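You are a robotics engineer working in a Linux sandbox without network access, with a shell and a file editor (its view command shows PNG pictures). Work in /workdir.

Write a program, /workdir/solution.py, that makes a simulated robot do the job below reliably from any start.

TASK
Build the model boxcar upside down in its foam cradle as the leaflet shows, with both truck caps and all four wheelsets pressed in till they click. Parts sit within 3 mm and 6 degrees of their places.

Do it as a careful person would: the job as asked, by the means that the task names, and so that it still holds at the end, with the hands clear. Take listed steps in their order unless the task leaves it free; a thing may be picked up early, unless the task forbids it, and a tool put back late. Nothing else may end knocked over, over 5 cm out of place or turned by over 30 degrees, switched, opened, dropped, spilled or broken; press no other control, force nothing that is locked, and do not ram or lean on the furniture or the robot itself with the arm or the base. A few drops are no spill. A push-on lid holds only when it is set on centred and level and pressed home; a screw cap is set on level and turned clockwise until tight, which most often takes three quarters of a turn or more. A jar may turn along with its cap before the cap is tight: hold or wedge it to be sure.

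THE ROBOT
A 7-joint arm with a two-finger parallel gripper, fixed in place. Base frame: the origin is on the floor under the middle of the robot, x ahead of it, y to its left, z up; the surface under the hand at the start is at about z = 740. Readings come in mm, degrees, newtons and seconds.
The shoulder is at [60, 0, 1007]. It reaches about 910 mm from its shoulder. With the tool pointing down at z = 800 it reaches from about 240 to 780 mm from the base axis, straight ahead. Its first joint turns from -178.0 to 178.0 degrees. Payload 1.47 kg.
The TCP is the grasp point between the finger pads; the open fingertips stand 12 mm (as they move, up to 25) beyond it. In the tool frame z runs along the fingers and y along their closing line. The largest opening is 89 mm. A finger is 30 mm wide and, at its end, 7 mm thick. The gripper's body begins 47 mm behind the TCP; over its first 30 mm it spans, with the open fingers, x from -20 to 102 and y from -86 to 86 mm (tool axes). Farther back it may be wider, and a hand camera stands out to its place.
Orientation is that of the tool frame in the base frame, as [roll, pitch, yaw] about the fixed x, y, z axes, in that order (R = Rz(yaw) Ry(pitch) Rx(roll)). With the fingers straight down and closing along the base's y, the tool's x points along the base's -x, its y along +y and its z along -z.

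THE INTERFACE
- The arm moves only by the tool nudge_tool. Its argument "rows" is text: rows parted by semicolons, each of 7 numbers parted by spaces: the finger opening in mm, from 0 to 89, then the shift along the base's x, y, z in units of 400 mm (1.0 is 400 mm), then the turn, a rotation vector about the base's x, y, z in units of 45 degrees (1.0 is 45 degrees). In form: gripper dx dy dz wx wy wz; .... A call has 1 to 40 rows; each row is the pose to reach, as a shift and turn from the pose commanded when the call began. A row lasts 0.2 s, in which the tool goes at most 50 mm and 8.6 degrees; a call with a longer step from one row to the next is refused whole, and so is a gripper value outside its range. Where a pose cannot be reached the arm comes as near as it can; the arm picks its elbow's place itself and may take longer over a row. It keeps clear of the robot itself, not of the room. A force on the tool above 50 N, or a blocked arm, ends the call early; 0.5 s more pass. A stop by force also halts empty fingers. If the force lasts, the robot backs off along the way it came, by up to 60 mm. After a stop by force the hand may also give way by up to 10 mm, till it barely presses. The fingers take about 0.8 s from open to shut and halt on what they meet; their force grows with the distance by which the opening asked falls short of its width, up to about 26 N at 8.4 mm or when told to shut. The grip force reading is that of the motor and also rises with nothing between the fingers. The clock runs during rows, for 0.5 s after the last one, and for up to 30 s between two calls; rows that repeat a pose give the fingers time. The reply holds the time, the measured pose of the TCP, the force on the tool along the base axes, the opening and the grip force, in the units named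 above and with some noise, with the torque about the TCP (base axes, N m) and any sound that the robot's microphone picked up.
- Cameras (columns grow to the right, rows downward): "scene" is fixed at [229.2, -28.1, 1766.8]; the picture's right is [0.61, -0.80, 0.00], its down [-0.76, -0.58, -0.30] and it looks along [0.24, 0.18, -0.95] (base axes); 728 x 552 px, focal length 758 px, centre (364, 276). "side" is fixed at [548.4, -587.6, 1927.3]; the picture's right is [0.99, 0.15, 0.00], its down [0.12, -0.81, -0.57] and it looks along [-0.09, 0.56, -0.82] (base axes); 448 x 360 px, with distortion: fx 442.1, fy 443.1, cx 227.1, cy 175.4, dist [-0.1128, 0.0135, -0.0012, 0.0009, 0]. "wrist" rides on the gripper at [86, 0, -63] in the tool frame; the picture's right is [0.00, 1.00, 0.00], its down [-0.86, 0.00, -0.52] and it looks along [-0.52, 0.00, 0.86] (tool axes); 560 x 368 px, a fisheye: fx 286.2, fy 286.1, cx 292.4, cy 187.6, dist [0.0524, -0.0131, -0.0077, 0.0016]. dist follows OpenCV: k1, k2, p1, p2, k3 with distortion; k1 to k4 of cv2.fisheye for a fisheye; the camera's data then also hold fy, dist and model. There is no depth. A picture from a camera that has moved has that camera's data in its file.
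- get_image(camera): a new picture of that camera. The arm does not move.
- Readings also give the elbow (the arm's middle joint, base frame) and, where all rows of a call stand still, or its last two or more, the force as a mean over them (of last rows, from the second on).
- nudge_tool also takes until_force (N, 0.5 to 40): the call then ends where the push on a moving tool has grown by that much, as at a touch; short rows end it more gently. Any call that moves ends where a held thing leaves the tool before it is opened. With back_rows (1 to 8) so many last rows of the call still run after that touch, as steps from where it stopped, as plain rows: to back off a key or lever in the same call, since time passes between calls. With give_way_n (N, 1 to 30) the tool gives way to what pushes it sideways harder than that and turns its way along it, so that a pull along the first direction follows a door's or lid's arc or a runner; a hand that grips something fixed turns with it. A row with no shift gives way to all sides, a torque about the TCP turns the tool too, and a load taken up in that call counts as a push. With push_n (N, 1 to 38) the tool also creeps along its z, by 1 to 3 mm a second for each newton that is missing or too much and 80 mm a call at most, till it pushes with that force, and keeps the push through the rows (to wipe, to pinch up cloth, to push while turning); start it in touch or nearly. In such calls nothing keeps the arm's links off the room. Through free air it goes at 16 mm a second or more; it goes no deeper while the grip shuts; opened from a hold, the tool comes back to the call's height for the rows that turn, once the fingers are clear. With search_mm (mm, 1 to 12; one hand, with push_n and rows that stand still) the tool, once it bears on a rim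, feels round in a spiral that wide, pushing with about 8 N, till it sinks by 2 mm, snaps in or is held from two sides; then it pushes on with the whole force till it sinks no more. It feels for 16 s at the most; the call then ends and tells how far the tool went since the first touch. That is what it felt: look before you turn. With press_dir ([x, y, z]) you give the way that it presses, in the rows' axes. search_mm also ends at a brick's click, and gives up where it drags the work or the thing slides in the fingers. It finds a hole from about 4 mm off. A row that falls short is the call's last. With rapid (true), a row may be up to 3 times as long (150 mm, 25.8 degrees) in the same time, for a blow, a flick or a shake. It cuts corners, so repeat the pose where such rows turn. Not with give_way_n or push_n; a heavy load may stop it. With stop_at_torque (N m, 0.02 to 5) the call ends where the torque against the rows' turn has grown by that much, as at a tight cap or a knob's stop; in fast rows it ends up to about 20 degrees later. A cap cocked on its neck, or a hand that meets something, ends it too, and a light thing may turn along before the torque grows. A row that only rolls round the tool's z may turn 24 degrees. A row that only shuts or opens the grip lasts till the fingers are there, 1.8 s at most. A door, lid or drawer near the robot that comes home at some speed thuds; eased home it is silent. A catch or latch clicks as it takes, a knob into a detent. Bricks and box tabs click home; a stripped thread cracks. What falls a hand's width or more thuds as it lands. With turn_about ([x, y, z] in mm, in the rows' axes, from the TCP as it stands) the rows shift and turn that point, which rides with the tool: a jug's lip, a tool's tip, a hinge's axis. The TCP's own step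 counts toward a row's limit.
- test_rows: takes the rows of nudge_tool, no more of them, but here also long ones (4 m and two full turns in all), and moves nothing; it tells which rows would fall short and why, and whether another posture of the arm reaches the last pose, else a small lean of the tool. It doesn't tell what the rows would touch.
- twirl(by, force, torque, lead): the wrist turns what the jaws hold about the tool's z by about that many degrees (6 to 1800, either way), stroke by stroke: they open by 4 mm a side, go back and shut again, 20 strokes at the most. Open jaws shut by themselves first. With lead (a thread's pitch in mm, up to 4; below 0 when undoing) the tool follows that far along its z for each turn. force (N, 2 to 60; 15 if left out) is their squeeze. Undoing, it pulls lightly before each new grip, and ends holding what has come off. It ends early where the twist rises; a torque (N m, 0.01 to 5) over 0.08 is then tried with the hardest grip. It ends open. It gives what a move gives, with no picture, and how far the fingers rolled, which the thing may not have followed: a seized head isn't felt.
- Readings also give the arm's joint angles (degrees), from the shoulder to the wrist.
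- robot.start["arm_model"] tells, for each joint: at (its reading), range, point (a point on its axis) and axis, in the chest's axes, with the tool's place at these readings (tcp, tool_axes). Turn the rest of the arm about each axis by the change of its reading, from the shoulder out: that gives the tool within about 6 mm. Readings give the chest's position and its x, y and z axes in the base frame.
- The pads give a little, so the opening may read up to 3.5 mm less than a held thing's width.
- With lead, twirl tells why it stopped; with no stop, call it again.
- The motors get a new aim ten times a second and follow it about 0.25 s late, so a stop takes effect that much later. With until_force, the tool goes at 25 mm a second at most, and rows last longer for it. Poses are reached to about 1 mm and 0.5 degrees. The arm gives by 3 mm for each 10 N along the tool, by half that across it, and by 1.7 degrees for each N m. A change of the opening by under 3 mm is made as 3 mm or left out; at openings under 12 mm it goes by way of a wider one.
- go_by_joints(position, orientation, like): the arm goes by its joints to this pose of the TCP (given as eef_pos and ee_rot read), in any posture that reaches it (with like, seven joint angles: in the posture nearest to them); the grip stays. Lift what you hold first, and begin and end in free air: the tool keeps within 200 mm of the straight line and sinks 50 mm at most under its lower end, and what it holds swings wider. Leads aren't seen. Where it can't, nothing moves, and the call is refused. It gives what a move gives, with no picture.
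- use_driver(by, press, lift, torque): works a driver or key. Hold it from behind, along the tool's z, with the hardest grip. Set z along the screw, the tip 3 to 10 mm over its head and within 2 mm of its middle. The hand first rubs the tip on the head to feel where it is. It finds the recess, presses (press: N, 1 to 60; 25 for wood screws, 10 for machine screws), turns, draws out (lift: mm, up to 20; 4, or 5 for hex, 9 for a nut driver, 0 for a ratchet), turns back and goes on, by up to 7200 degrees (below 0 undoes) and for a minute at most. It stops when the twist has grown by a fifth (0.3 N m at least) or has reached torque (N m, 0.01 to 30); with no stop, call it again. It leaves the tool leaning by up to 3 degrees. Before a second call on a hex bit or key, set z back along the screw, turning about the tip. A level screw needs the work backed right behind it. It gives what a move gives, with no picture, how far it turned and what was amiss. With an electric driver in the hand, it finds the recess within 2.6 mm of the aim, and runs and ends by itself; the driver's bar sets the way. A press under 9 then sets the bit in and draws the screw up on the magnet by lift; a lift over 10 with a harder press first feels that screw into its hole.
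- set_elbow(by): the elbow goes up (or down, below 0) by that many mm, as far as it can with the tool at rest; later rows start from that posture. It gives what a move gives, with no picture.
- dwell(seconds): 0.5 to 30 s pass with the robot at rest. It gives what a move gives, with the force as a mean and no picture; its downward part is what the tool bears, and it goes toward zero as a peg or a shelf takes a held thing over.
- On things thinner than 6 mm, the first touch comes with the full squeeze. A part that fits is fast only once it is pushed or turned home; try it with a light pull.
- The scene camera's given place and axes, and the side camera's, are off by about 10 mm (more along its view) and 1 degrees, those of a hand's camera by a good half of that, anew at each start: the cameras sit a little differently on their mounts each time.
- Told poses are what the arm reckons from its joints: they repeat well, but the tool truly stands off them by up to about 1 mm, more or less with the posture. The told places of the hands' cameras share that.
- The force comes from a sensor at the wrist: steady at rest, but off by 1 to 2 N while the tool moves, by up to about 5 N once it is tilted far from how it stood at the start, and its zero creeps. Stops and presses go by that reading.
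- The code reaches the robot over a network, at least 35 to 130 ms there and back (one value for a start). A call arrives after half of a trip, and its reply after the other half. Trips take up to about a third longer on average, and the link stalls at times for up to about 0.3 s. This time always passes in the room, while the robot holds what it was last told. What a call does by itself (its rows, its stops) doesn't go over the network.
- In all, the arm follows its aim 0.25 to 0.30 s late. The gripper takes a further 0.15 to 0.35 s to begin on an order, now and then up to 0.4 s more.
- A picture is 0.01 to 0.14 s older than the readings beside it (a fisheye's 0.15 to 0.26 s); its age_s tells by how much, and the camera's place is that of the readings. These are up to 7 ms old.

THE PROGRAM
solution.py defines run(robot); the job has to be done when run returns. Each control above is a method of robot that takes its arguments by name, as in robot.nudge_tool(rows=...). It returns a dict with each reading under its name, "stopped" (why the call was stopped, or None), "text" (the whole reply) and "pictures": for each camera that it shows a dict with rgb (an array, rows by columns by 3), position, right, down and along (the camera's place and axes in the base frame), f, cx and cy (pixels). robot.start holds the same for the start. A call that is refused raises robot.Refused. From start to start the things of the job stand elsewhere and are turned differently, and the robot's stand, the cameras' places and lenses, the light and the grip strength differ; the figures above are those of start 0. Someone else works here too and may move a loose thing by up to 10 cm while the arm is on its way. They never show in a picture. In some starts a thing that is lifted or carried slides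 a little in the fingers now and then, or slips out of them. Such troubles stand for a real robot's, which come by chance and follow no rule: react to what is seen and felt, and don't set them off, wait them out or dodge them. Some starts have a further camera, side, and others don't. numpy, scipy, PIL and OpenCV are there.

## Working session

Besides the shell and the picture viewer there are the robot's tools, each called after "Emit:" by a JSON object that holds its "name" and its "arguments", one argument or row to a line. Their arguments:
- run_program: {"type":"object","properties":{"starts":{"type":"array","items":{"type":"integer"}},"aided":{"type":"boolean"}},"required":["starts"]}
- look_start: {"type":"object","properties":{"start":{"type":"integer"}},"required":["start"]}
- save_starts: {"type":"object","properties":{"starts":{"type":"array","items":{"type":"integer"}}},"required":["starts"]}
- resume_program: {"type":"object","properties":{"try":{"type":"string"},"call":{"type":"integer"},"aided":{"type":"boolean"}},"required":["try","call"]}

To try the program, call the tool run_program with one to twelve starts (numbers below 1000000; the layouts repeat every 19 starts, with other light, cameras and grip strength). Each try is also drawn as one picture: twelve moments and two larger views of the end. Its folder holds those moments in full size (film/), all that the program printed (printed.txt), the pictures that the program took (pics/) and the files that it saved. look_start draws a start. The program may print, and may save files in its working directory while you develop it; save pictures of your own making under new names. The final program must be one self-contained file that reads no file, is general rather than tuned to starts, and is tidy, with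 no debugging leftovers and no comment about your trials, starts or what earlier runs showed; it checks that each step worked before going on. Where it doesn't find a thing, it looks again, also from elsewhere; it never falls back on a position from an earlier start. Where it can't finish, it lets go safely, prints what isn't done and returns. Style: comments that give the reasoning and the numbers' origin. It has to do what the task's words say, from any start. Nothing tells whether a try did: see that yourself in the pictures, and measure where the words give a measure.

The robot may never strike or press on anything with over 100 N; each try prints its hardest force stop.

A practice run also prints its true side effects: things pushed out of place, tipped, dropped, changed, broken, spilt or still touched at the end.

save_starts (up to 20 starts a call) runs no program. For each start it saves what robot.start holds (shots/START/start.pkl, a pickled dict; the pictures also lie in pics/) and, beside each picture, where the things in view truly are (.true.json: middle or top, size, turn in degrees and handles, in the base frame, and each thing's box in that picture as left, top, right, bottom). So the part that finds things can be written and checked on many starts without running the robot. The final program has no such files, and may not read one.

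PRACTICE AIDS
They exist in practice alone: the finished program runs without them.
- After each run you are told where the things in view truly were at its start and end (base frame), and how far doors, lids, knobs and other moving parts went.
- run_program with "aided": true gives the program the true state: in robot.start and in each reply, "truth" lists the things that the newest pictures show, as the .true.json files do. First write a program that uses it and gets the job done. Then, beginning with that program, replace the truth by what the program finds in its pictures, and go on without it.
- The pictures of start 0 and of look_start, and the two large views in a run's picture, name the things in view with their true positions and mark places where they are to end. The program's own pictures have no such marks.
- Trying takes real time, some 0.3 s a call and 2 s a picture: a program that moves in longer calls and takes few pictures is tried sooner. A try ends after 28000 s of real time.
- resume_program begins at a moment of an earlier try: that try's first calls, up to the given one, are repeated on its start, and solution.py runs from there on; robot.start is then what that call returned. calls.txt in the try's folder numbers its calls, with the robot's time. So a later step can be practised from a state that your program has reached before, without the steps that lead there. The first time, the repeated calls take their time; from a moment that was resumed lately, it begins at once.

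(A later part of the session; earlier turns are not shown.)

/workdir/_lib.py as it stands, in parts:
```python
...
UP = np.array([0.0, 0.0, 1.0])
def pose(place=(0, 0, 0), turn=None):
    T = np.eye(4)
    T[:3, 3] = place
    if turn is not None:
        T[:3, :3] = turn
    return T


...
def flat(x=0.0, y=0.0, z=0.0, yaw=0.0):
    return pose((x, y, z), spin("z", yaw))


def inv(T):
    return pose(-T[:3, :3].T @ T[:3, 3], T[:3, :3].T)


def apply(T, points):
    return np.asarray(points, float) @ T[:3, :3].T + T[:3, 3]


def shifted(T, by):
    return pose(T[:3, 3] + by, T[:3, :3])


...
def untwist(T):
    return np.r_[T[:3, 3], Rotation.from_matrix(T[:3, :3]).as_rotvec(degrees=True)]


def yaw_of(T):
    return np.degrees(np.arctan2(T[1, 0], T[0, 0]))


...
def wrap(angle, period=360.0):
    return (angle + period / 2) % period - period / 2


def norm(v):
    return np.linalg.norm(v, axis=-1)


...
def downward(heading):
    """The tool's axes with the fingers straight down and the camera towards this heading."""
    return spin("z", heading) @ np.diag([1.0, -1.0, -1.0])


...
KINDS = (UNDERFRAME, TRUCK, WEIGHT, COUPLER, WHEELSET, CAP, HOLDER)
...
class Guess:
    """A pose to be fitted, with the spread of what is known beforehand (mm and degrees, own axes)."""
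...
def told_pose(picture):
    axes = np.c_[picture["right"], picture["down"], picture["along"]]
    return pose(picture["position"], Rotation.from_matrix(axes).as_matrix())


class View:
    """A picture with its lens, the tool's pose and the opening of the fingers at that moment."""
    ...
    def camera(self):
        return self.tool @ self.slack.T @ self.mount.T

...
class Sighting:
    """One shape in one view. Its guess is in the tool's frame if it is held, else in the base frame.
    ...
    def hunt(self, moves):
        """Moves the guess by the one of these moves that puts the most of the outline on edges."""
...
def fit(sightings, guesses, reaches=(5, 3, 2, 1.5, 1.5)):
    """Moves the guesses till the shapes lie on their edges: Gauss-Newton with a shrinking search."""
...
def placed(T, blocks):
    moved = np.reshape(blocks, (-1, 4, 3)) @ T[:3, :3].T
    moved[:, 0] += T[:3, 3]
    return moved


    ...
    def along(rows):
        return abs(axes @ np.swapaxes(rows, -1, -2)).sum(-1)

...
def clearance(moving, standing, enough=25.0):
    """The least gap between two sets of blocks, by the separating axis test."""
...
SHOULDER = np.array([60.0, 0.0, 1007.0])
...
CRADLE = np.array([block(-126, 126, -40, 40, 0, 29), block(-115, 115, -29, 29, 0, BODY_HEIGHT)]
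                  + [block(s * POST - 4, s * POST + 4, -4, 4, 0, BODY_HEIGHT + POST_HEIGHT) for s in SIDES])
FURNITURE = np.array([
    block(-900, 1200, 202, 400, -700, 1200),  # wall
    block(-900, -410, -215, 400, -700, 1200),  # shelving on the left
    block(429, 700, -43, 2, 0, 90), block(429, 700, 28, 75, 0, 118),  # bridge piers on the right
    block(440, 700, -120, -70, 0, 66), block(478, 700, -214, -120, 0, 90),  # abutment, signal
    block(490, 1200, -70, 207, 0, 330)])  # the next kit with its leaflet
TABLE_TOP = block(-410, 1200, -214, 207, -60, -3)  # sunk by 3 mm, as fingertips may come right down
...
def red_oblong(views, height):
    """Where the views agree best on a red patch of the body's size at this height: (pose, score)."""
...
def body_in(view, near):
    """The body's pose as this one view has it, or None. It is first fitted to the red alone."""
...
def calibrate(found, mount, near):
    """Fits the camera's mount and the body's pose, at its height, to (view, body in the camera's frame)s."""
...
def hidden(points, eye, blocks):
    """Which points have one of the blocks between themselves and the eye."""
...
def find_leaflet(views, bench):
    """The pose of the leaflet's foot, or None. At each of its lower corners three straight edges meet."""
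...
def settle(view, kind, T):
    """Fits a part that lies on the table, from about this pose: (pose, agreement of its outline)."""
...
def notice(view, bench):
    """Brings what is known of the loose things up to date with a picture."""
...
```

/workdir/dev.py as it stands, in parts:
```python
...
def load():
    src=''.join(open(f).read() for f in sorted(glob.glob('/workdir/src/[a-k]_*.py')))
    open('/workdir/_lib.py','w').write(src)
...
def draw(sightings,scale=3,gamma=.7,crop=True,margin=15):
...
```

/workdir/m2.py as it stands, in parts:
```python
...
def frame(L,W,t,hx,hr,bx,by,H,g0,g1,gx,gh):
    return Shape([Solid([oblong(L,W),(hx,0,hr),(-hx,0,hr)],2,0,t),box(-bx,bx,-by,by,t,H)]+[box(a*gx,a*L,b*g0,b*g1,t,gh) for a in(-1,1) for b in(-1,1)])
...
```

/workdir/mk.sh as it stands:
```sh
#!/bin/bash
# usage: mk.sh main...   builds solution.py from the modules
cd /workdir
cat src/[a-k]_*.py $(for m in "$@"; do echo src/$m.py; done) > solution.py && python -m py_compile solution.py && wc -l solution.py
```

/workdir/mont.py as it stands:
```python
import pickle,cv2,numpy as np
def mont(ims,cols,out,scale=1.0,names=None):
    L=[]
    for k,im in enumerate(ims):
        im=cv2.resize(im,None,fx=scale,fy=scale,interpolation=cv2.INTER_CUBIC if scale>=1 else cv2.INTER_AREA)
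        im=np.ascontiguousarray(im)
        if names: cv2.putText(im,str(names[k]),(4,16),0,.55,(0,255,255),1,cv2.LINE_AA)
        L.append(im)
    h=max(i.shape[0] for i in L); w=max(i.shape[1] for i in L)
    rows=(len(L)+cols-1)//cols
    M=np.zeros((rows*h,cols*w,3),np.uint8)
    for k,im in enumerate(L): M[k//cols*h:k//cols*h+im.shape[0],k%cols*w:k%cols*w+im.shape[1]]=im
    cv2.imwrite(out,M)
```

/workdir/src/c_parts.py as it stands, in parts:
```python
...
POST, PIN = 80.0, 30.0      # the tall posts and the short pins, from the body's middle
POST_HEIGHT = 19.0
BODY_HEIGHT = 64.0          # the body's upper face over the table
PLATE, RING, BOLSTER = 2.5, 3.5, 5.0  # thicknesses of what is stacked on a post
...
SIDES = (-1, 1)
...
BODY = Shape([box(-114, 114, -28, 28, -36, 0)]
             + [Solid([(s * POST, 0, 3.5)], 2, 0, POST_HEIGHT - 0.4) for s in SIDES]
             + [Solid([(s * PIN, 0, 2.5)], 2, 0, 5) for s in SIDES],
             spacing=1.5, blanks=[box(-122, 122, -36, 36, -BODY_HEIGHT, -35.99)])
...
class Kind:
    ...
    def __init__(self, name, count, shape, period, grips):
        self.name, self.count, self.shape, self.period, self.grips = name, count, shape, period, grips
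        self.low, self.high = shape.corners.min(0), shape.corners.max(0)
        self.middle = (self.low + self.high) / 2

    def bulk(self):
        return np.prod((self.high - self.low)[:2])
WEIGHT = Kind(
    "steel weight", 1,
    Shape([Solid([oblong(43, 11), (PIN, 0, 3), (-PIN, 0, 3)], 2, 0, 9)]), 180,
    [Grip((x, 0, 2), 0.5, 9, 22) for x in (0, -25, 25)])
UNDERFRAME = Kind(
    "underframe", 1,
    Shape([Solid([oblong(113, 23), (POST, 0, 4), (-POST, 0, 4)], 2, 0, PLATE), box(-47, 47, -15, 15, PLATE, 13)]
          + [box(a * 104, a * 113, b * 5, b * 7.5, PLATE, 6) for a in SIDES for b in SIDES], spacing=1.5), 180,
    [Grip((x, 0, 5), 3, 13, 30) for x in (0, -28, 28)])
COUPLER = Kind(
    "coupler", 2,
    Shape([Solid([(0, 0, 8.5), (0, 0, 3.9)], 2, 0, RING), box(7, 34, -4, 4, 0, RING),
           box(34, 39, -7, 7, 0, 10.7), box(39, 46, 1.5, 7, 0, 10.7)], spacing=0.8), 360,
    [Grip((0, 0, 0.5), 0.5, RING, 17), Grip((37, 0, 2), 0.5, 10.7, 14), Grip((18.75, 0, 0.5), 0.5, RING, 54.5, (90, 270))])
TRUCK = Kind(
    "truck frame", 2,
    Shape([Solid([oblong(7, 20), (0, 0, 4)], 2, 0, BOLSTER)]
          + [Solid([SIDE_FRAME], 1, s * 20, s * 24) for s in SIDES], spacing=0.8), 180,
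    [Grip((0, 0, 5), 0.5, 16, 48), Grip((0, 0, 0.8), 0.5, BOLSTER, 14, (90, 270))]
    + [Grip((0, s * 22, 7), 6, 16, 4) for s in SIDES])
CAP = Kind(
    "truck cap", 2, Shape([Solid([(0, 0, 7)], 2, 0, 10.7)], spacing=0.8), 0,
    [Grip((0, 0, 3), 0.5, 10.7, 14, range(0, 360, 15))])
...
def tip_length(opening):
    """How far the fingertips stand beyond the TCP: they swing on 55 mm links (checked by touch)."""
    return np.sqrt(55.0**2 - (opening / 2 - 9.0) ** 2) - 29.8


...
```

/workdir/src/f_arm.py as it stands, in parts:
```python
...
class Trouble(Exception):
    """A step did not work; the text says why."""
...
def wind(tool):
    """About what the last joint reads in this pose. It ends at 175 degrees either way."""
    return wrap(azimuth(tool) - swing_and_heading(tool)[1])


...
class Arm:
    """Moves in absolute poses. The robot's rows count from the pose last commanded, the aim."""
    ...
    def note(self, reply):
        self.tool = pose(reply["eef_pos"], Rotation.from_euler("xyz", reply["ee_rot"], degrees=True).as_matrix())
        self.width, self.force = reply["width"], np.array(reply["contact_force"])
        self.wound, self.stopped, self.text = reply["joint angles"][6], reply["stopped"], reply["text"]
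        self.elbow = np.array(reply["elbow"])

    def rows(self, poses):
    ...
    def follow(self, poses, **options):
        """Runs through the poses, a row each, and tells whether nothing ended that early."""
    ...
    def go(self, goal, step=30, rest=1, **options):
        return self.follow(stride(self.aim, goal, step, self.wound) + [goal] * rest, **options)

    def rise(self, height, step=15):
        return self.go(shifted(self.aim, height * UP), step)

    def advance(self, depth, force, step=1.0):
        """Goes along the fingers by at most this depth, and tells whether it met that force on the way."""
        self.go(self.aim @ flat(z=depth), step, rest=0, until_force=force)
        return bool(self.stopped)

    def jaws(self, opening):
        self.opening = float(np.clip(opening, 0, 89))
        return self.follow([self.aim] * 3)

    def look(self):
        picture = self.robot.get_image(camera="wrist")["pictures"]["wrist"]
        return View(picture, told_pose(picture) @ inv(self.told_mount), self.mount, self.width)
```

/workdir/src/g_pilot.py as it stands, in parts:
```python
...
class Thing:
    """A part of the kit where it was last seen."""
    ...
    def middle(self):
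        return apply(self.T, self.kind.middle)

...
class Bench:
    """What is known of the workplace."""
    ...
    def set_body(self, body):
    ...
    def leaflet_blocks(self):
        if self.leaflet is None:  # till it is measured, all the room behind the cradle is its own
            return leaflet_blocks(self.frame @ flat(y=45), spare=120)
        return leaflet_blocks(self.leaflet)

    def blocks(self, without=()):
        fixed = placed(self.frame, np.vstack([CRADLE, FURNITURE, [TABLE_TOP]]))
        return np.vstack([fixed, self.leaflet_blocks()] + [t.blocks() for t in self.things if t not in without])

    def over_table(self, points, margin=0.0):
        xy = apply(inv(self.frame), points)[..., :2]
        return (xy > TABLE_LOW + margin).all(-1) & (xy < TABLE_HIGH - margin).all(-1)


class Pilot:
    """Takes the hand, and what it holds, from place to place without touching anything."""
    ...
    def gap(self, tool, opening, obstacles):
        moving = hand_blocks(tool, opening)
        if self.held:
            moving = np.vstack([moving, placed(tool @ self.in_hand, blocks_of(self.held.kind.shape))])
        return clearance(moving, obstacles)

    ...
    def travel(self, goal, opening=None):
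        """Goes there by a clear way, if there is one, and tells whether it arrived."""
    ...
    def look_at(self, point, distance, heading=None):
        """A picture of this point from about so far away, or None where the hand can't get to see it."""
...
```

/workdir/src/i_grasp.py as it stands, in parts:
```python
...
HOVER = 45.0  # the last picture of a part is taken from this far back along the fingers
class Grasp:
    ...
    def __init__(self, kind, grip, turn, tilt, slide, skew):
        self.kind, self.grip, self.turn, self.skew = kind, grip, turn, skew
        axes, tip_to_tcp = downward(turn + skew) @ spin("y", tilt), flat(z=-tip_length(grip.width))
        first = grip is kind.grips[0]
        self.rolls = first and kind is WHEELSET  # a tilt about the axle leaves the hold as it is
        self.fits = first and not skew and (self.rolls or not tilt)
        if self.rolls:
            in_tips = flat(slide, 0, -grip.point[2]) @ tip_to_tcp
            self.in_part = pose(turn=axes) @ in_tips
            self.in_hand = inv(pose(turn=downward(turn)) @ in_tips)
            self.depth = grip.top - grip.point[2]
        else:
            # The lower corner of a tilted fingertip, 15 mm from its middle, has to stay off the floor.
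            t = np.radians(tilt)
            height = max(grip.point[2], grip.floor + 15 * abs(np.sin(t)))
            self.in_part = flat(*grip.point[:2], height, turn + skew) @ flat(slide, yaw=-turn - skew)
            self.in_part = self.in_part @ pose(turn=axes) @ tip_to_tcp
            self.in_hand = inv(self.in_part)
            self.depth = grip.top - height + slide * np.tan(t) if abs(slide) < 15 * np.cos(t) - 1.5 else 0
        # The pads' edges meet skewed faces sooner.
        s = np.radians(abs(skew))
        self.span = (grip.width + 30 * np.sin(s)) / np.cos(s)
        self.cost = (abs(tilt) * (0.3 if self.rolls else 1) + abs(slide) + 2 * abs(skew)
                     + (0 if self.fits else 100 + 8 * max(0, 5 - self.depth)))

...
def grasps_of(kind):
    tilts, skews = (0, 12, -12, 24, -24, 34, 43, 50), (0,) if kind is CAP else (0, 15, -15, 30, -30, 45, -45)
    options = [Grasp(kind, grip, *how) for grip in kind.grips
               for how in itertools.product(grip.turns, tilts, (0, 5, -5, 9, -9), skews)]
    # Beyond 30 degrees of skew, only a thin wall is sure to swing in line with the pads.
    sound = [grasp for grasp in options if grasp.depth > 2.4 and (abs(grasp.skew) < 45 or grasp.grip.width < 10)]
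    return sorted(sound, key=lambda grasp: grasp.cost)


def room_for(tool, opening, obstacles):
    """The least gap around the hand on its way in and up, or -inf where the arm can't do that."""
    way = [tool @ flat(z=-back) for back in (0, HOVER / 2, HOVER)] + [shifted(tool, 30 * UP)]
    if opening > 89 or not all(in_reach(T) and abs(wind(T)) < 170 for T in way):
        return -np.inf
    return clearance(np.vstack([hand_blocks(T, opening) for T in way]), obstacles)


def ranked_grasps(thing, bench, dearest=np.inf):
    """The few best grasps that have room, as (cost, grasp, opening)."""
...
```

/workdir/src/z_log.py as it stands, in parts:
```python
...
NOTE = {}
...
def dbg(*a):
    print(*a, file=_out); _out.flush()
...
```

```bash
cd /workdir && python - <<'E'
s=open('src/i_grasp.py').read()
s=s.replace("(0, 5, -5, 9, -9), skews)","(0, 5, -5, 9, -9, 12, -12), skews)")
s=s.replace("self.fits = first and not skew and (self.rolls or not tilt)","self.fits = first and not skew and abs(slide) < 10 and (self.rolls or not tilt)")
s=s.replace("+ abs(slide) + 2 * abs(skew)","+ slide**2 / 6 + 2 * abs(skew)")
open('src/i_grasp.py','w').write(s)
s=open('src/f_arm.py').read()
s=s.replace('''    def advance(self, depth, force, step=1.0):
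        """Goes along the fingers by at most this depth, and tells whether it met that force on the way."""
        self.go(self.aim @ flat(z=depth), step, rest=0, until_force=force)
        return bool(self.stopped)
''','''    def feel(self, shift, force, step=1.0):
        """Shifts by this much at most, and tells whether it met that force on the way."""
        self.go(shifted(self.aim, shift), step, rest=0, until_force=force)
        return bool(self.stopped)
''')
open('src/f_arm.py','w').write(s)
E
cat > src/j_survey.py <<'E'
# ---------------------------------------------------------------- getting to know the bench

TABLE_HEIGHT = 740.0  # as told; the body is then touched to get its true height


def first_glance(pictures):
    """The body's rough pose from the pictures of cameras that have not been calibrated."""
    views = [View(picture, told_pose(picture), Guess(np.eye(4), np.ones(6))) for picture in pictures]
    return red_oblong(views, TABLE_HEIGHT + BODY_HEIGHT)


def locate_body(arm):
    """Finds the body, and with it the true mount of the hand's camera: (pilot, views, body in each)."""
    body, _ = first_glance(arm.robot.start["pictures"].values())
    pilot, views, found = Pilot(arm, Bench(body)), [], []
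    bench = pilot.bench
    # Views from opposite sides tell an offset of the camera from an offset of the body.
    for distance, turn in ((260, 90), (190, 0), (190, 180), (260, 0), (260, 180)):
        view = pilot.look_at(bench.body[:3, 3], distance, yaw_of(bench.body) + turn)
        seen = body_in(view, bench.body) if view else None
        if seen is not None:
            if not found:
                bench.set_body(flat(*seen[:2, 3], bench.body[2, 3], yaw_of(seen)))
            found.append((view, inv(view.camera()) @ seen))
        if len(found) == 3:
            break
    else:
        raise Trouble("the boxcar's body was not found")
    bench.set_body(calibrate(found, arm.mount, bench.body)[0])
    above = bench.body @ pose((0, 0, tip_length(0) + 12), downward(180))
    if not (pilot.travel(above, 0) and arm.feel(-22 * UP, TOUCH)):
        raise Trouble("the body could not be touched")
    touched = flat(*bench.body[:2, 3], arm.tool[2, 3] - tip_length(0), yaw_of(bench.body))
    arm.rise(30)
    arm.jaws(89)
    bench.set_body(calibrate(found, arm.mount, touched)[0])
    return pilot, found


def survey(pilot, found):
    """Looks over the whole table. The far views of the body also fix its heading better."""
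    bench, views = pilot.bench, []
    # Six views from 270 mm cover the table; the first and the last take in the leaflet's corners.
    for x, y in ((-290, 80), (-280, -110), (-90, -120), (110, -120), (310, -110), (320, 80)):
        views.append(pilot.look_at(apply(bench.frame, (x, y, 0)), 270))
    views = [view for view in views if view]
    found = found + [(view, inv(view.camera()) @ bench.body) for view in views]
    bench.set_body(calibrate(found, pilot.arm.mount, bench.body)[0])
    for x, y, distance in ((-250, 40, 330), (250, 40, 330), (-200, 20, 230), (200, 20, 230)):
        bench.leaflet = find_leaflet(views, bench)
        if bench.leaflet is not None:
            break
        view = pilot.look_at(apply(bench.frame, (x, y, 0)), distance)
        views += [view] if view else []
    for view in views:
        notice(view, bench)


def search(pilot, kind, near=None):
    """Looks where it hasn't looked, then everywhere again from nearer, till such a part is seen."""
    bench = pilot.bench
    for distance in (250, 250, 180):
        free = ~hidden(bench.cells + UP, bench.frame[:3, 3] + 1e5 * UP, bench.fixed_blocks())
        for _ in range(14):
            unseen = cv2.GaussianBlur(bench.unseen * free, (0, 0), 3) * bench.unseen * free
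            if unseen.max() < 0.05:
                break
            if near is not None:
                unseen = unseen * np.exp(-norm(bench.cells - near) / 150)
            point = bench.cells.reshape(-1, 3)[unseen.argmax()]
            bench.unseen[norm(bench.cells - point) < 40] = 0
            view = pilot.look_at(point, distance)
            if view:
                notice(view, bench)
            if bench.loose(kind):
                return
        bench.unseen[:] = 1
    raise Trouble(f"no loose {kind.name} was found")
E
cat > src/k_build.py <<'E'
# ---------------------------------------------------------------- picking and fitting

TOUCH = 2.0  # N; open fingers fold from about 3 N on their tips


class Builder:
    def __init__(self, pilot):
        self.pilot, self.arm, self.bench = pilot, pilot.arm, pilot.bench
        self.grasp = self.opening = None

    # ---- taking a part

    def choose(self, kind, near=None):
        """The loose part of this kind that is surest and easiest to take, and its grasps."""
        if not self.bench.loose(kind):
            search(self.pilot, kind, near)
        options = [(thing, ranked_grasps(thing, self.bench)) for thing in self.bench.loose(kind)]
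        options = [(thing, grasps) for thing, grasps in options if grasps]
        if not options:
            raise Trouble(f"the hand has no room to take a {kind.name}")
        return min(options, key=lambda option: option[1][0][0] + 1000 * max(0, 0.5 - option[0].score))

    def approach(self, thing, grasps):
        """Hovers over the part and has a close look. Tells whether it still lies ready for that grasp."""
        arm, bench = self.arm, self.bench
        for _, self.grasp, self.opening in grasps:
            hover = self.grasp.tool(thing.T) @ flat(z=-HOVER)
            # Wide open, the fingers hide less.
            wide = self.pilot.gap(hover, 89, bench.blocks()) > 8
            if self.pilot.travel(hover, 89 if wide else self.opening):
                break
        else:
            raise Trouble(f"there is no clear way to the {thing.kind.name}")
        view, before = arm.look(), thing.T
        notice(view, bench)
        T, agreement = settle(view, thing.kind, thing.T)
        dbg('approach', thing.kind.name, 'grip', self.grasp.grip.width, self.grasp.turn, 'cost', round(self.grasp.cost), 'moved', untwist(inv(before) @ T), 'agree', round(agreement, 2), thing in bench.things, 'call', len(arm.robot.log))
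        if agreement < 0.55 or thing not in bench.things:
            bench.things = [t for t in bench.things if t is not thing]
            return False
        thing.T = T
        return (norm((T - before)[:3, 3]) < 8
                and room_for(self.grasp.tool(T), self.opening, bench.blocks(without=[thing])) > 0)

    def close_on(self, thing):
        """Goes down round the part, shuts the jaws and lifts. Tells whether the part came along."""
        arm, grasp = self.arm, self.grasp
        goal = grasp.tool(thing.T)
        way = goal[:3, 2]
        arm.opening = self.opening
        # Less open, the fingers are longer; the tips must not end lower than planned.
        goal = goal @ flat(z=min(0, tip_length(grasp.grip.width) - tip_length(self.opening)))
        arm.go(goal @ flat(z=-26), rest=3)
        if grasp.grip.point[2] < 1 and not grasp.rolls:
            # A flat part: the table is touched, as the arm may be a millimetre off in height.
            stopped = arm.feel(way * 31, TOUCH, 1.5)
            short = (goal - arm.tool)[:3, 3] @ way
            arm.go(arm.aim @ flat(z=-0.6 - max(0, tip_length(grasp.grip.width) - tip_length(self.opening))))
        else:
            stopped = arm.feel(way * 26, TOUCH, 2.0)
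            short = (goal - arm.tool)[:3, 3] @ way
        dbg('down', stopped, round(short, 2), arm.force)
        if short < 2.5:
            arm.jaws(0)
            at = arm.tool
            dbg('shut', arm.width, grasp.grip.width, arm.force)
            if grasp.grip.width - 3.5 < arm.width < grasp.span + 2:
                self.pilot.held, self.pilot.in_hand = thing, grasp.in_hand
                arm.rise(30)
                dbg('lifted', arm.width, arm.force)
                return self.holds()
            arm.jaws(self.opening)
        arm.go(goal @ flat(z=-HOVER))
        return False

    def holds(self):
        if self.arm.width > self.grasp.grip.width - 3.5:
            return True
        self.bench.things.remove(self.pilot.held)
        self.pilot.held = None
        return False

    def set_aside(self):
        """Sets the held part down where there is room for a square and upright grasp."""
        arm, bench, pilot, thing = self.arm, self.bench, self.pilot, self.pilot.held
        kind, obstacles = thing.kind, bench.blocks(without=[thing])
        spots = bench.cells[::2, ::2].reshape(-1, 3)
        spots = spots[bench.over_table(spots, 60) & (abs(norm((spots - SHOULDER)[:, :2]) - 500) < 160)]
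        heading = yaw_of(arm.aim @ inv(self.grasp.in_part))
        for spot in sorted(spots, key=lambda spot: norm(spot - arm.aim[:3, 3])):
            for turn in sorted(range(-180, 180, 30), key=abs):
                there = Thing(kind, flat(*spot, heading + turn) @ flat(-kind.middle[0], 0, -kind.low[2]))
                if clearance(placed(flat(z=30), there.blocks()), obstacles) < 20 or clearance(there.blocks(), np.delete(obstacles, 11, 0)) < 20:
                    continue
                tool = there.T @ self.grasp.in_part
                if room_for(tool, self.grasp.span + 12, obstacles) > 3 and abs(wind(tool)) < 140:
                    bench.things.remove(thing)
                    good = ranked_grasps(there, bench, 10)
                    bench.things.append(thing)
                    if good and good[0][0] < 10 and pilot.travel(shifted(tool, 8 * UP)):
                        hit = arm.feel(-13 * UP, TOUCH)
                        dbg('aside', apply(inv(bench.frame), spot), hit, (arm.tool - tool)[2, 3], arm.width)
                        arm.jaws(self.grasp.span + 12)
                        arm.go(arm.aim @ flat(z=-HOVER))
                        thing.T, pilot.held = there.T, None
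                        view = pilot.look_at(thing.middle(), 180)
                        notice(view, bench)
                        return
        raise Trouble(f"there is no room to set the {kind.name} down")

    def pick(self, kind):
        near = None
        for _ in range(8):
            thing, grasps = self.choose(kind, near)
            near = thing.middle()
            if self.approach(thing, grasps) and self.close_on(thing):
                if self.grasp.fits:
                    return
                self.set_aside()
        raise Trouble(f"the {kind.name} could not be picked up")

    # ---- fitting a part

    def scene(self, view):
        """Sightings of the body and of what has been fitted to it, each hiding the others."""
        things = [thing for thing in self.bench.things if thing.fitted]
        sightings = [Sighting(view, BODY, Guess(self.bench.body, [1e-3] * 6))]
        sightings += [Sighting(view, t.kind.shape, Guess(t.T, [0.3, 0.3, 0.05, 0.05, 0.05, t.kind.swivel])) for t in things]
        view.slack = Guess(np.eye(4), [0.7, 0.7, 0.15, 0.05, 0.05, 0.15])
        return things, sightings

    def measure(self):
        """Fits the held part and the model in one picture; returns the tool's pose as the model sees it."""
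        pilot, view = self.pilot, self.arm.look()
        things, sightings = self.scene(view)
        kind = pilot.held.kind
        spread = [3, 0.3, 0.5, 0.3, 1, 5 if kind is COUPLER else 0.3]
        held = Sighting(view, kind.shape, Guess(pilot.in_hand, spread), held=True)
        everything = sightings + [held]
        for sighting in everything:
            sighting.screens = [other for other in everything if other is not sighting]
        held.hunt([flat(x, 0, 0, yaw) for x in np.arange(-4, 4.1, 0.5) for yaw in ((-6, -3, 0, 3, 6) if kind is COUPLER else (0,))])
        sd = fit(everything, [view.slack] + [s.guess for s in everything], (4, 3, 2, 1.5, 1.5))
        dbg('measure', 'slack', untwist(view.slack.T), 'hand', untwist(inv(self.grasp.in_hand) @ held.guess.T), 'agree', [round(s.agreement(), 2) for s in everything], 'call', len(self.arm.robot.log))
        NOTE.setdefault('fits', []).append((len(self.arm.robot.log), view.slack.T, [(s.guess.T, t.kind.name) for s, t in zip(sightings[1:], things)], held.guess.T, kind.name))
        pilot.in_hand = held.guess.T
        for thing, sighting in zip(things, sightings[1:]):
            thing.T = sighting.guess.T
        return view.tool @ view.slack.T

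    def insert(self, seat, lead, heading):
        """Lines the held part up over its seat and lowers it. The lead is how high it first may touch."""
        arm, pilot, kind = self.arm, self.pilot, self.pilot.held.kind

        def turned():
            T = seat()
            if not kind.period:
                return flat(*T[:3, 3], heading - yaw_of(pose(turn=downward(0)) @ pilot.in_hand) * 1)
            ends = [T @ flat(yaw=yaw) for yaw in range(0, 360, kind.period)]
            return min(ends, key=lambda end: abs(wrap(yaw_of(end @ inv(pilot.in_hand)) - heading)))

        if not pilot.travel(shifted(turned() @ inv(pilot.in_hand), (lead + 6) * UP)):
            raise Trouble("no way to the seat")
        for _ in range(4):
            arm.follow([arm.aim] * 2)
            tool = self.measure()
            wanted = shifted(turned() @ inv(pilot.in_hand), (lead + 3) * UP)
            off = untwist(inv(tool) @ wanted)
            dbg('off', off, 'aim', untwist(inv(arm.aim) @ arm.tool))
            if norm(off[:2]) < 0.25 and abs(off[5]) < 0.15 and abs(off[2]) < 1:
                break
            goal = arm.aim @ inv(tool) @ wanted
            arm.follow([shifted(goal, 3 * UP)] * 2 + [shifted(goal, 1.5 * UP), goal, goal])
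        home = shifted(arm.tool, -((tool @ pilot.in_hand)[2, 3] - seat()[2, 3]) * UP)
        hit = arm.feel(-(lead + 3 + 3) * UP, 4)
        dbg('sunk', hit, untwist(inv(home) @ arm.tool), arm.force, arm.width, 'call', len(arm.robot.log))
        return home

    def release(self, seat):
        arm, pilot = self.arm, self.pilot
        thing = pilot.held
        arm.jaws(self.grasp.grip.width + 10)
        arm.rise(HOVER)
        thing.T, thing.fitted, pilot.held = seat, True, None
E
python - <<'E'
s=open('/workdir/src/g_pilot.py').read()
s=s.replace('''    def blocks(self, without=()):
        fixed = placed(self.frame, np.vstack([CRADLE, FURNITURE, [TABLE_TOP]]))
        return np.vstack([fixed, self.leaflet_blocks()] + [t.blocks() for t in self.things if t not in without])
''','''    def fixed_blocks(self):
        return np.vstack([placed(self.frame, np.vstack([CRADLE, FURNITURE, [TABLE_TOP]])), self.leaflet_blocks()])

    def blocks(self, without=()):
        return np.vstack([self.fixed_blocks()] + [t.blocks() for t in self.things if t not in without])

    def loose(self, kind):
        return [thing for thing in self.things if thing.kind is kind and not thing.fitted]
''')
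open('/workdir/src/g_pilot.py','w').write(s)
s=open('/workdir/src/c_parts.py').read()
s=s.replace("        self.middle = (self.low + self.high) / 2\n","        self.middle = (self.low + self.high) / 2\n        self.swivel = {'truck frame': 3, 'coupler': 1}.get(name, 0.2)\n")
open('/workdir/src/c_parts.py','w').write(s)
E
cat > src/y2.py <<'E'
def run(robot):
    arm = Arm(robot)
    pilot, found = locate_body(arm)
    survey(pilot, found)
    bench = pilot.bench
    NOTE['body'] = bench.body; NOTE['mount'] = arm.mount.T; NOTE['told'] = arm.told_mount; NOTE['leaflet'] = bench.leaflet
    dbg('things', [(t.kind.name, round(t.score, 2)) for t in bench.things], bench.leaflet is not None)
    b = Builder(pilot)
    Y = yaw_of(bench.body)
    steps = [(WEIGHT, flat(), 6, 180), (UNDERFRAME, flat(), POST_HEIGHT, 180)]
    steps += [(COUPLER, flat(s * POST, 0, PLATE, 90 - 90 * s), POST_HEIGHT - PLATE, 90 - 90 * s) for s in SIDES]
    steps += [(TRUCK, flat(s * POST, 0, PLATE + RING), POST_HEIGHT - 6, 90 - 90 * s) for s in SIDES]
    steps += [(CAP, flat(s * POST, 0, 11), POST_HEIGHT - 11, 90 - 90 * s) for s in SIDES]
    for kind, seat, lead, heading in steps:
        b.pick(kind)
        home = b.insert(lambda: bench.body @ seat, lead, Y + heading)
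        if (arm.tool - home)[2, 3] > 2 and kind is not CAP:
            arm.note(robot.nudge_tool(rows=arm.rows([arm.aim] * 3), push_n=8, search_mm=2))
            dbg('search', untwist(inv(home) @ arm.tool), arm.text.split('\n')[-2:])
            arm.aim = arm.tool
            if (arm.tool - home)[2, 3] > 2: return
        if kind is CAP:
            arm.feel(-12 * UP, 20)
            dbg('press', untwist(inv(home) @ arm.tool), arm.force, arm.text.split('\n')[-3:])
        b.release(bench.body @ seat)
        arm.jaws(80); arm.look()
E
./mk.sh y2 z_log
```

```text
1546 solution.py
```

Emit:
{"name": "run_program", "arguments": {
  "starts": [15]
}}

```text
start 15: the program ran to its end; ended at 331 s after 185 calls; force stops 0; side effects: bx truck0 is still touched; picture: runs/008_start15/film.png
truly, at the start (base frame, mm): steel weight middle [570.0, 407.0, 744.0], turned 17.0 degrees; underframe middle [425.0, 79.0, 746.0], turned -77.0 degrees; knuckle coupler middle [378.0, 410.0, 745.0], turned -1.0 degrees; truck frame middle [651.0, -243.0, 748.0], turned -1.0 degrees; knuckle coupler middle [385.0, 333.0, 745.0], turned 139.0 degrees; truck frame middle [601.0, -155.0, 748.0], turned 155.0 degrees; truck cap middle [459.0, 444.0, 745.0], turned 33.0 degrees; wheelset middle [506.0, -227.0, 750.0], turned 88.0 degrees; wheelset middle [378.0, -111.0, 750.0], turned -163.0 degrees; truck cap middle [401.0, 267.0, 745.0], turned 133.0 degrees; wheelset middle [512.0, -137.0, 750.0], turned 66.0 degrees; wheelset middle [392.0, -241.0, 750.0], turned -147.0 degrees; boxcar body middle [540.0, 90.0, 785.0], turned -90.0 degrees; wheelset holder middle [430.0, -160.0, 743.0], turned -90.0 degrees; boxcar leaflet middle [668.0, 120.0, 885.0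], turned -90.0 degrees; medium stone pier middle [520.0, -355.0, 782.0], turned -90.0 degrees
truly, at the end (base frame, mm): steel weight middle [541.0, 90.0, 808.0], turned 90.0 degrees; underframe middle [541.0, 90.0, 810.0], turned 90.0 degrees; knuckle coupler middle [541.0, 189.0, 813.0], turned 90.0 degrees; truck frame middle [540.0, 9.0, 819.0], turned 89.0 degrees; knuckle coupler middle [540.0, -9.0, 813.0], turned -91.0 degrees; truck frame middle [541.0, 170.0, 819.0], turned -90.0 degrees; truck cap middle [459.0, 444.0, 745.0], turned 33.0 degrees; wheelset middle [506.0, -227.0, 750.0], turned 88.0 degrees; wheelset middle [378.0, -111.0, 750.0], turned -163.0 degrees; truck cap middle [401.0, 267.0, 745.0], turned 133.0 degrees; wheelset middle [512.0, -137.0, 750.0], turned 66.0 degrees; wheelset middle [392.0, -241.0, 750.0], turned -147.0 degrees; boxcar body middle [540.0, 90.0, 785.0], turned -90.0 degrees; boxcar leaflet middle [669.0, 123.0, 885.0], turned -90.0 degrees; wheelset holder middle [430.0, -160.0, 743.0], turned -90.0 degrees; medium stone pier middle [520.0, -355.0, 782.0], turned -90.0 degrees
cpu 32 calls 185 pics 42
```

```bash
cd /workdir && cat runs/008_start15/dev.txt | cut -c1-220
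```

```text
things [('underframe', np.float64(0.79)), ('truck frame', np.float64(0.82)), ('truck frame', np.float64(0.8)), ('wheelset holder', np.float64(0.61)), ('steel weight', np.float64(0.72)), ('wheelset', np.float64(0.74)), ('
approach steel weight grip 22 0 cost 0 moved [-2.61 -0.83  0.16 -0.   -0.   -0.25] agree 0.77 True call 38
down False -0.28 [0.1 0.2 0.2]
shut 22.1 22 [-0.2 -0.1  0.7]
lifted 22.1 [-0.1  0.2 -1.4]
measure slack [-0.06  0.37  0.65 -0.   -0.06  0.13] hand [ 2.04 -0.44 -1.33  0.03  0.25 -0.09] agree [np.float64(0.81), np.float64(0.9)] call 46
off [-2.88 -0.6   1.11 -0.16  0.21 -0.12] aim [ 0.34 -0.14 -0.1   0.1   0.1  -0.13]
measure slack [ 0.14  0.23 -0.01 -0.01  0.04 -0.03] hand [ 1.81 -0.45 -1.62  0.05  0.45 -0.1 ] agree [np.float64(0.9), np.float64(0.91)] call 49
off [ 0.08  0.38 -0.    0.08 -0.03  0.05] aim [ 0.02 -0.34  0.19 -0.04  0.29  0.  ]
measure slack [-0.18  0.24  0.67 -0.01 -0.08  0.14] hand [ 1.77 -0.45 -1.67  0.06  0.49 -0.08] agree [np.float64(0.81), np.float64(0.91)] call 52
off [-0.27 -0.57 -0.65  0.09  0.13 -0.08] aim [ 0.64 -0.11  0.2  -0.13  0.32 -0.05]
measure slack [ 0.26  0.13 -0.16 -0.    0.04 -0.02] hand [ 1.77 -0.47 -1.68  0.05  0.51 -0.08] agree [np.float64(0.9), np.float64(0.9)] call 55
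off [0.26 0.48 0.79 0.09 0.03 0.04] aim [ 0.01 -0.14  0.04 -0.22  0.19  0.04]
sunk True [ 0.01  0.3  -1.18  0.    0.    0.  ] [0.1 0.1 0.3] 22.1 call 57
approach underframe grip 30 0 cost 0 moved [ 0.04 -0.36  0.71  0.    0.   -0.02] agree 0.8 True call 64
down False 0.42 [-0.1  0.1  0.2]
shut 30.0 30 [-0.6 -0.1  0.9]
lifted 30.0 [-0.4  0.1 -0.7]
measure slack [ 0.02 -0.22  0.    0.    0.   -0.01] hand [ 1.61 -0.45  0.12 -0.06 -0.04 -0.06] agree [np.float64(0.56), np.float64(0.0), np.float64(0.76)] call 72
off [-2.51 -0.16  3.04 -0.06  0.01 -0.17] aim [ 0.34 -0.04  0.11  0.1   0.    0.17]
measure slack [ 0.07 -0.11 -0.    0.    0.   -0.01] hand [ 1.52 -0.38  0.35 -0.14 -0.24 -0.01] agree [np.float64(0.73), np.float64(0.0), np.float64(0.73)] call 75
off [ 0.52 -0.28  0.84  0.07 -0.2   0.38] aim [-0.35  0.32 -0.62  0.06 -0.01 -0.15]
measure slack [ 0.64 -0.13 -0.    0.    0.   -0.01] hand [ 1.54 -0.36  0.4  -0.17 -0.39  0.02] agree [np.float64(0.61), np.float64(0.0), np.float64(0.72)] call 78
off [-1.19  0.63 -0.31  0.12 -0.35 -0.1 ] aim [ 0.12 -0.5   0.14 -0.01  0.19 -0.13]
measure slack [ 0.12 -0.23  0.   -0.   -0.   -0.01] hand [ 1.6  -0.46  0.06 -0.25  0.07 -0.09] agree [np.float64(0.58), np.float64(0.0), np.float64(0.76)] call 81
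off [ 0.01 -0.39 -0.37  0.14  0.83 -0.2 ] aim [ 0.31 -0.03 -0.24 -0.03 -0.26 -0.03]
sunk True [ 0.71  0.4  -1.41  0.   -0.2   0.  ] [-0.1  0.9  0.7] 30.0 call 83
approach coupler grip 17 0 cost 0 moved [-0.28 -0.95  0.04 -0.    0.    0.81] agree 0.75 True call 90
down True -0.66 [-0.1  0.2 -0.2]
shut 16.8 17 [-0.2  0.2 -0.2]
lifted 16.8 [-0.2  0.4 -0.4]
measure slack [ 0.37 -0.27  0.1   0.    0.01 -0.1 ] hand [-0.57 -0.51  0.15  0.03  1.53 -4.89] agree [np.float64(0.89), np.float64(0.0), np.float64(0.61), np.float64(0.71)] call 99
off [-1.89 -0.2   3.01  0.19  1.43 -5.1 ] aim [ 0.54 -0.17 -0.16 -0.2   0.1   0.28]
measure slack [ 0.36  0.12  0.01  0.    0.01 -0.07] hand [-0.62 -0.55  0.04 -0.02  1.71 -4.99] agree [np.float64(0.95), np.float64(0.0), np.float64(0.72), np.float64(0.71)] call 102
off [ 0.57 -0.2  -0.19 -0.12  0.25  0.19] aim [ 0.34 -0.14  0.44 -0.12  0.06 -0.02]
measure slack [ 0.4   0.14  0.03  0.   -0.   -0.06] hand [-0.92 -0.55 -0.21 -0.1   1.99 -5.02] agree [np.float64(0.93), np.float64(0.0), np.float64(0.79), np.float64(0.72)] call 105
off [-0.16  0.45 -0.5  -0.05  0.54  0.14] aim [ 0.32 -0.6   0.45  0.   -0.19 -0.22]
measure slack [ 0.32  0.08 -0.06  0.    0.   -0.1 ] hand [-1.25 -0.55 -0.47 -0.14  2.29 -5.17] agree [np.float64(0.94), np.float64(0.0), np.float64(0.78), np.float64(0.71)] call 108
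off [ 0.22 -0.57  0.22  0.07  0.14 -0.47] aim [ 0.32  0.04 -0.05  0.04 -0.03  0.15]
sunk True [-0.08  0.29 -1.21 -0.1  -0.    0.  ] [-0.2  0.3  1. ] 16.8 call 110
approach coupler grip 17 0 cost 0 moved [ 0.04 -0.51  0.16  0.    0.    1.55] agree 0.78 True call 117
down True -1.03 [-0.5  0.3  0.1]
shut 16.8 17 [-0.4  0.4  0.1]
lifted 16.8 [-0.2  0.1  0.1]
measure slack [-0.21 -0.49  0.37 -0.    0.   -0.02] hand [-1.21 -0.48 -0.3   0.09  1.16  0.37] agree [np.float64(0.88), np.float64(0.0), np.float64(0.67), np.float64(0.0), np.float64(0.7)] call 127
off [ 1.74  0.16  2.68 -0.19  1.    0.47] aim [-0.44  0.3  -0.36  0.1   0.2  -0.03]
measure slack [-0.15 -0.51  0.33  0.   -0.01 -0.02] hand [-1.49 -0.51 -0.61  0.07  1.4   0.46] agree [np.float64(0.85), np.float64(0.0), np.float64(0.78), np.float64(0.0), np.float64(0.72)] call 130
off [ 0.16  0.13 -0.64  0.18  0.27  0.04] aim [-0.48  0.34 -0.15 -0.11  0.2   0.01]
sunk True [-0.3  -0.1  -0.26  0.    0.    0.  ] [-0.6  0.1  0.6] 16.8 call 131
approach truck frame grip 48 0 cost 14 moved [-0.22 -0.04  0.21 -0.   -0.    0.06] agree 0.89 True call 138
down False 0.15 [-0.3  0.4  0.1]
shut 48.0 48 [-0.3  0.5  0.1]
lifted 48.0 [-0.3  0.3 -0.3]
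measure slack [ 0.26 -0.13  0.28  0.01  0.05 -0.04] hand [ 0.51 -0.37 -0.85 -0.03 -0.71 -0.04] agree [np.float64(0.87), np.float64(0.0), np.float64(0.78), np.float64(0.68), np.float64(0.0), np.float64(0.85)] call 146
off [-1.39  0.07  1.98 -0.03 -0.95 -0.13] aim [ 0.14 -0.38 -0.04 -0.    0.2   0.07]
measure slack [ 0.24 -0.07  0.17  0.    0.06 -0.1 ] hand [ 0.47 -0.39 -0.91 -0.07 -0.72  0.02] agree [np.float64(0.9), np.float64(0.0), np.float64(0.77), np.float64(0.7), np.float64(0.0), np.float64(0.84)] call 149
off [ 0.01 -0.2  -0.63  0.01  0.05  0.47] aim [ 0.23 -0.14  0.27  0.03  0.15 -0.2 ]
measure slack [ 0.41 -0.27  0.4   0.01  0.06 -0.09] hand [ 0.5  -0.41 -0.86 -0.01 -0.65 -0.  ] agree [np.float64(0.84), np.float64(0.0), np.float64(0.75), np.float64(0.67), np.float64(0.0), np.float64(0.85)] call 152
off [-0.29 -0.21  0.4  -0.07  0.14 -0.04] aim [ 0.31  0.06  0.1   0.03  0.1  -0.17]
measure slack [ 0.53 -0.3   0.33 -0.    0.07 -0.1 ] hand [ 0.42 -0.42 -0.94 -0.01 -0.61  0.02] agree [np.float64(0.86), np.float64(0.0), np.float64(0.77), np.float64(0.69), np.float64(0.0), np.float64(0.86)] call 155
off [-0.25  0.02  0.39 -0.06  0.17 -0.01] aim [ 0.51  0.07 -0.29  0.1  -0.04 -0.13]
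sunk True [-0.01  0.51 -1.91  0.    0.    0.  ] [-0.4  0.7  0.4] 48.0 call 157
approach truck frame grip 48 180 cost 0 moved [ 0.36  0.43  0.48  0.    0.   -0.28] agree 0.85 True call 165
down False -0.48 [-0.3  0.4  0.3]
shut 48.0 48 [-0.3  0.4  0.3]
lifted 48.0 [-0.5  0.3 -0.1]
measure slack [-0.12 -0.4   0.43  0.    0.04  0.01] hand [-0.02  0.55  0.24  0.01  0.34 -0.03] agree [np.float64(0.84), np.float64(0.0), np.float64(0.84), np.float64(0.04), np.float64(0.71), np.float64(0.45), np.float64(
off [ 1.23  0.05  2.87 -0.02 -0.26 -0.24] aim [-0.74  0.2  -0.04  0.   -0.1   0.17]
measure slack [-0.03 -0.49  0.33  0.01  0.04 -0.01] hand [-0.03  0.56  0.25  0.02  0.32 -0.03] agree [np.float64(0.93), np.float64(0.0), np.float64(0.84), np.float64(0.0), np.float64(0.72), np.float64(0.17), np.float64(0
off [-0.38  0.05 -0.31  0.   -0.24  0.29] aim [-0.46  0.04  0.48  0.02  0.16 -0.09]
measure slack [-0.3  -0.48  0.27 -0.01  0.03 -0.04] hand [-0.    0.56  0.22 -0.02  0.32 -0.02] agree [np.float64(0.91), np.float64(0.0), np.float64(0.85), np.float64(0.0), np.float64(0.72), np.float64(0.39), np.float64(0
off [-0.37  0.22 -0.18  0.07 -0.04  0.06] aim [-0.08 -0.11  0.59 -0.08  0.2  -0.08]
measure slack [ 0.1  -0.62  0.33  0.    0.02 -0.01] hand [-0.09  0.55  0.27  0.01  0.45 -0.02] agree [np.float64(0.88), np.float64(0.0), np.float64(0.82), np.float64(0.0), np.float64(0.66), np.float64(0.56), np.float64(0
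off [ 0.4  -0.44  0.69  0.11 -0.16  0.03] aim [-0.52  0.57 -0.22 -0.16  0.24 -0.15]
sunk True [-0.33  0.19 -3.09  0.    0.    0.  ] [-0.4  0.3  0.5] 48.0 call 184
search [ 0.07  0.69 -2.7   0.41 -0.09  1.3 ] ['chest position: [-0.0, -0.1, 1007.1]', 'chest axes: [[1.0, 0.0, 0.0], [0.0, 1.0, 0.0], [0.0, 0.0, 1.0]]']
```

View /workdir/runs/008_start15/film.png

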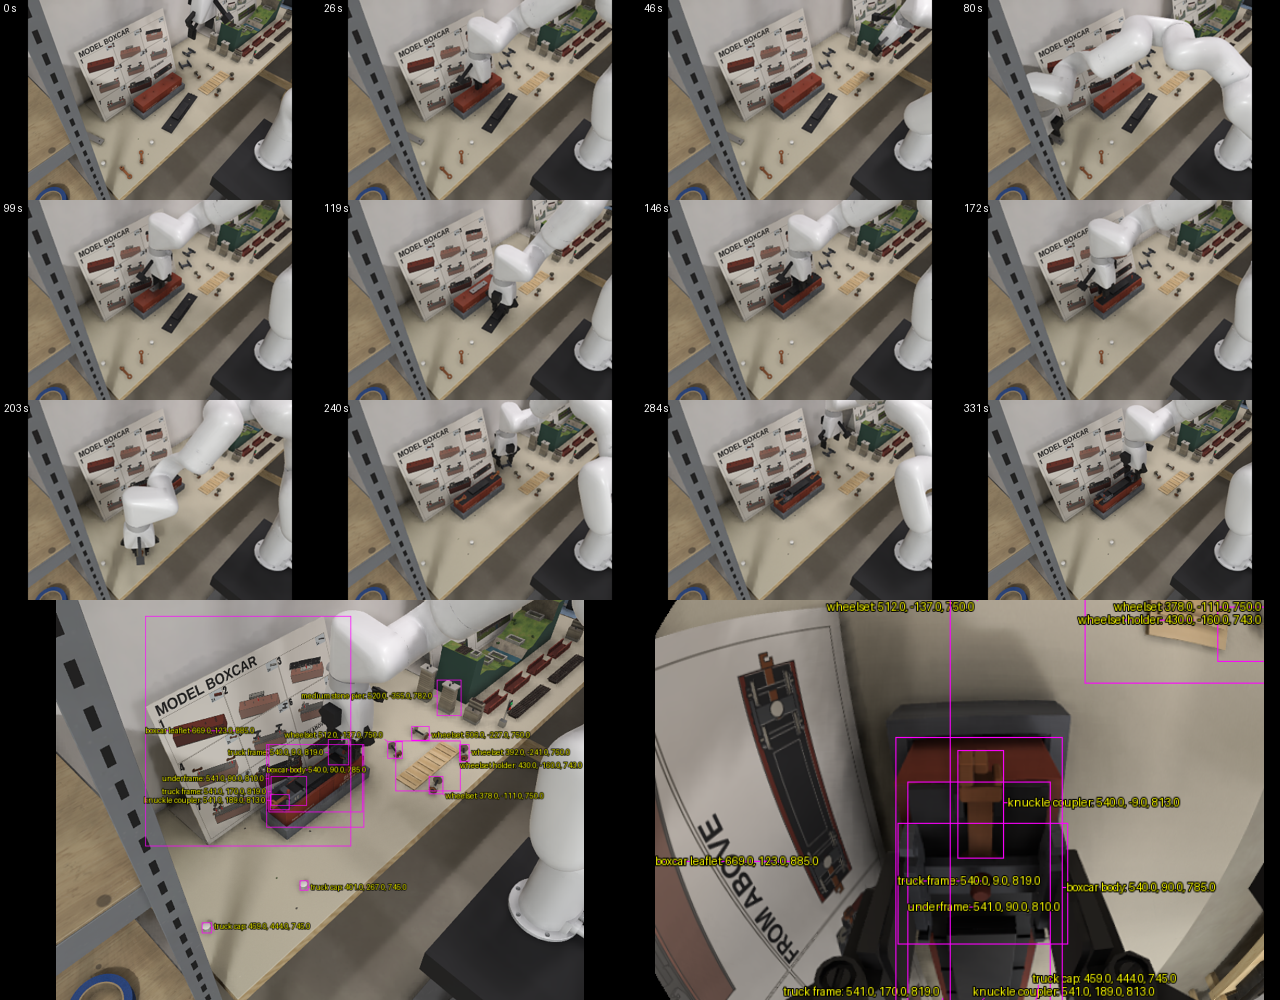

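```bash
cd /workdir && cat >> dev.py <<'E'
def measured(path,call):
    """sightings as fitted in the run at this call"""
    L=pickle.load(open(path+'/log.pkl','rb')) if isinstance(path,str) else path
    N=L['note']; K={k.name:k for k in KINDS}
    c,slack,things,held,kind=[f for f in N['fits'] if f[0]==call][0]
    p=L['log'][c-1][2]['pictures']['wrist']; w=[r['width'] for _,_,r in L['log'][:c] if 'width' in r][-1]
    v=View(p,told_pose(p)@inv(N['told']),Guess(N['mount'],[.01]*6),w); v.slack.T=slack
    S=[Sighting(v,BODY,Guess(N['body'],[1e-3]*6))]+[Sighting(v,K[n].shape,Guess(T,[.3,.3,.05,.05,.05,1])) for T,n in things]
    if held is not None: S.append(Sighting(v,K[kind].shape,Guess(held,[3,.3,.5,.3,1,1]),held=True))
    for s in S: s.screens=[o for o in S if o is not s]
    return S
E
python - <<'E'
from dev import *
L=pickle.load(open('runs/008_start15/log.pkl','rb'))
for k,(n,kw,r) in enumerate(L['log']):
    if 'contact_force' in r and (norm(np.array(r['contact_force']))>2 or 'sound' in r['text']): print(k+1,n,r['contact_force'],r['eef_pos'],[l for l in r['text'].split('\n') if 'sound' in l])
ims=[draw(measured(L,c),2,.6,False)[:,280:900] for c in (55,81,108,155)]
cv2.imwrite('v/a.png',np.vstack([np.hstack(ims[:2]),np.hstack(ims[2:])]))
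E
```

```text
185 nudge_tool [2.9, 2.1, 6.2] [539.8, 9.5, 839.1] []
```

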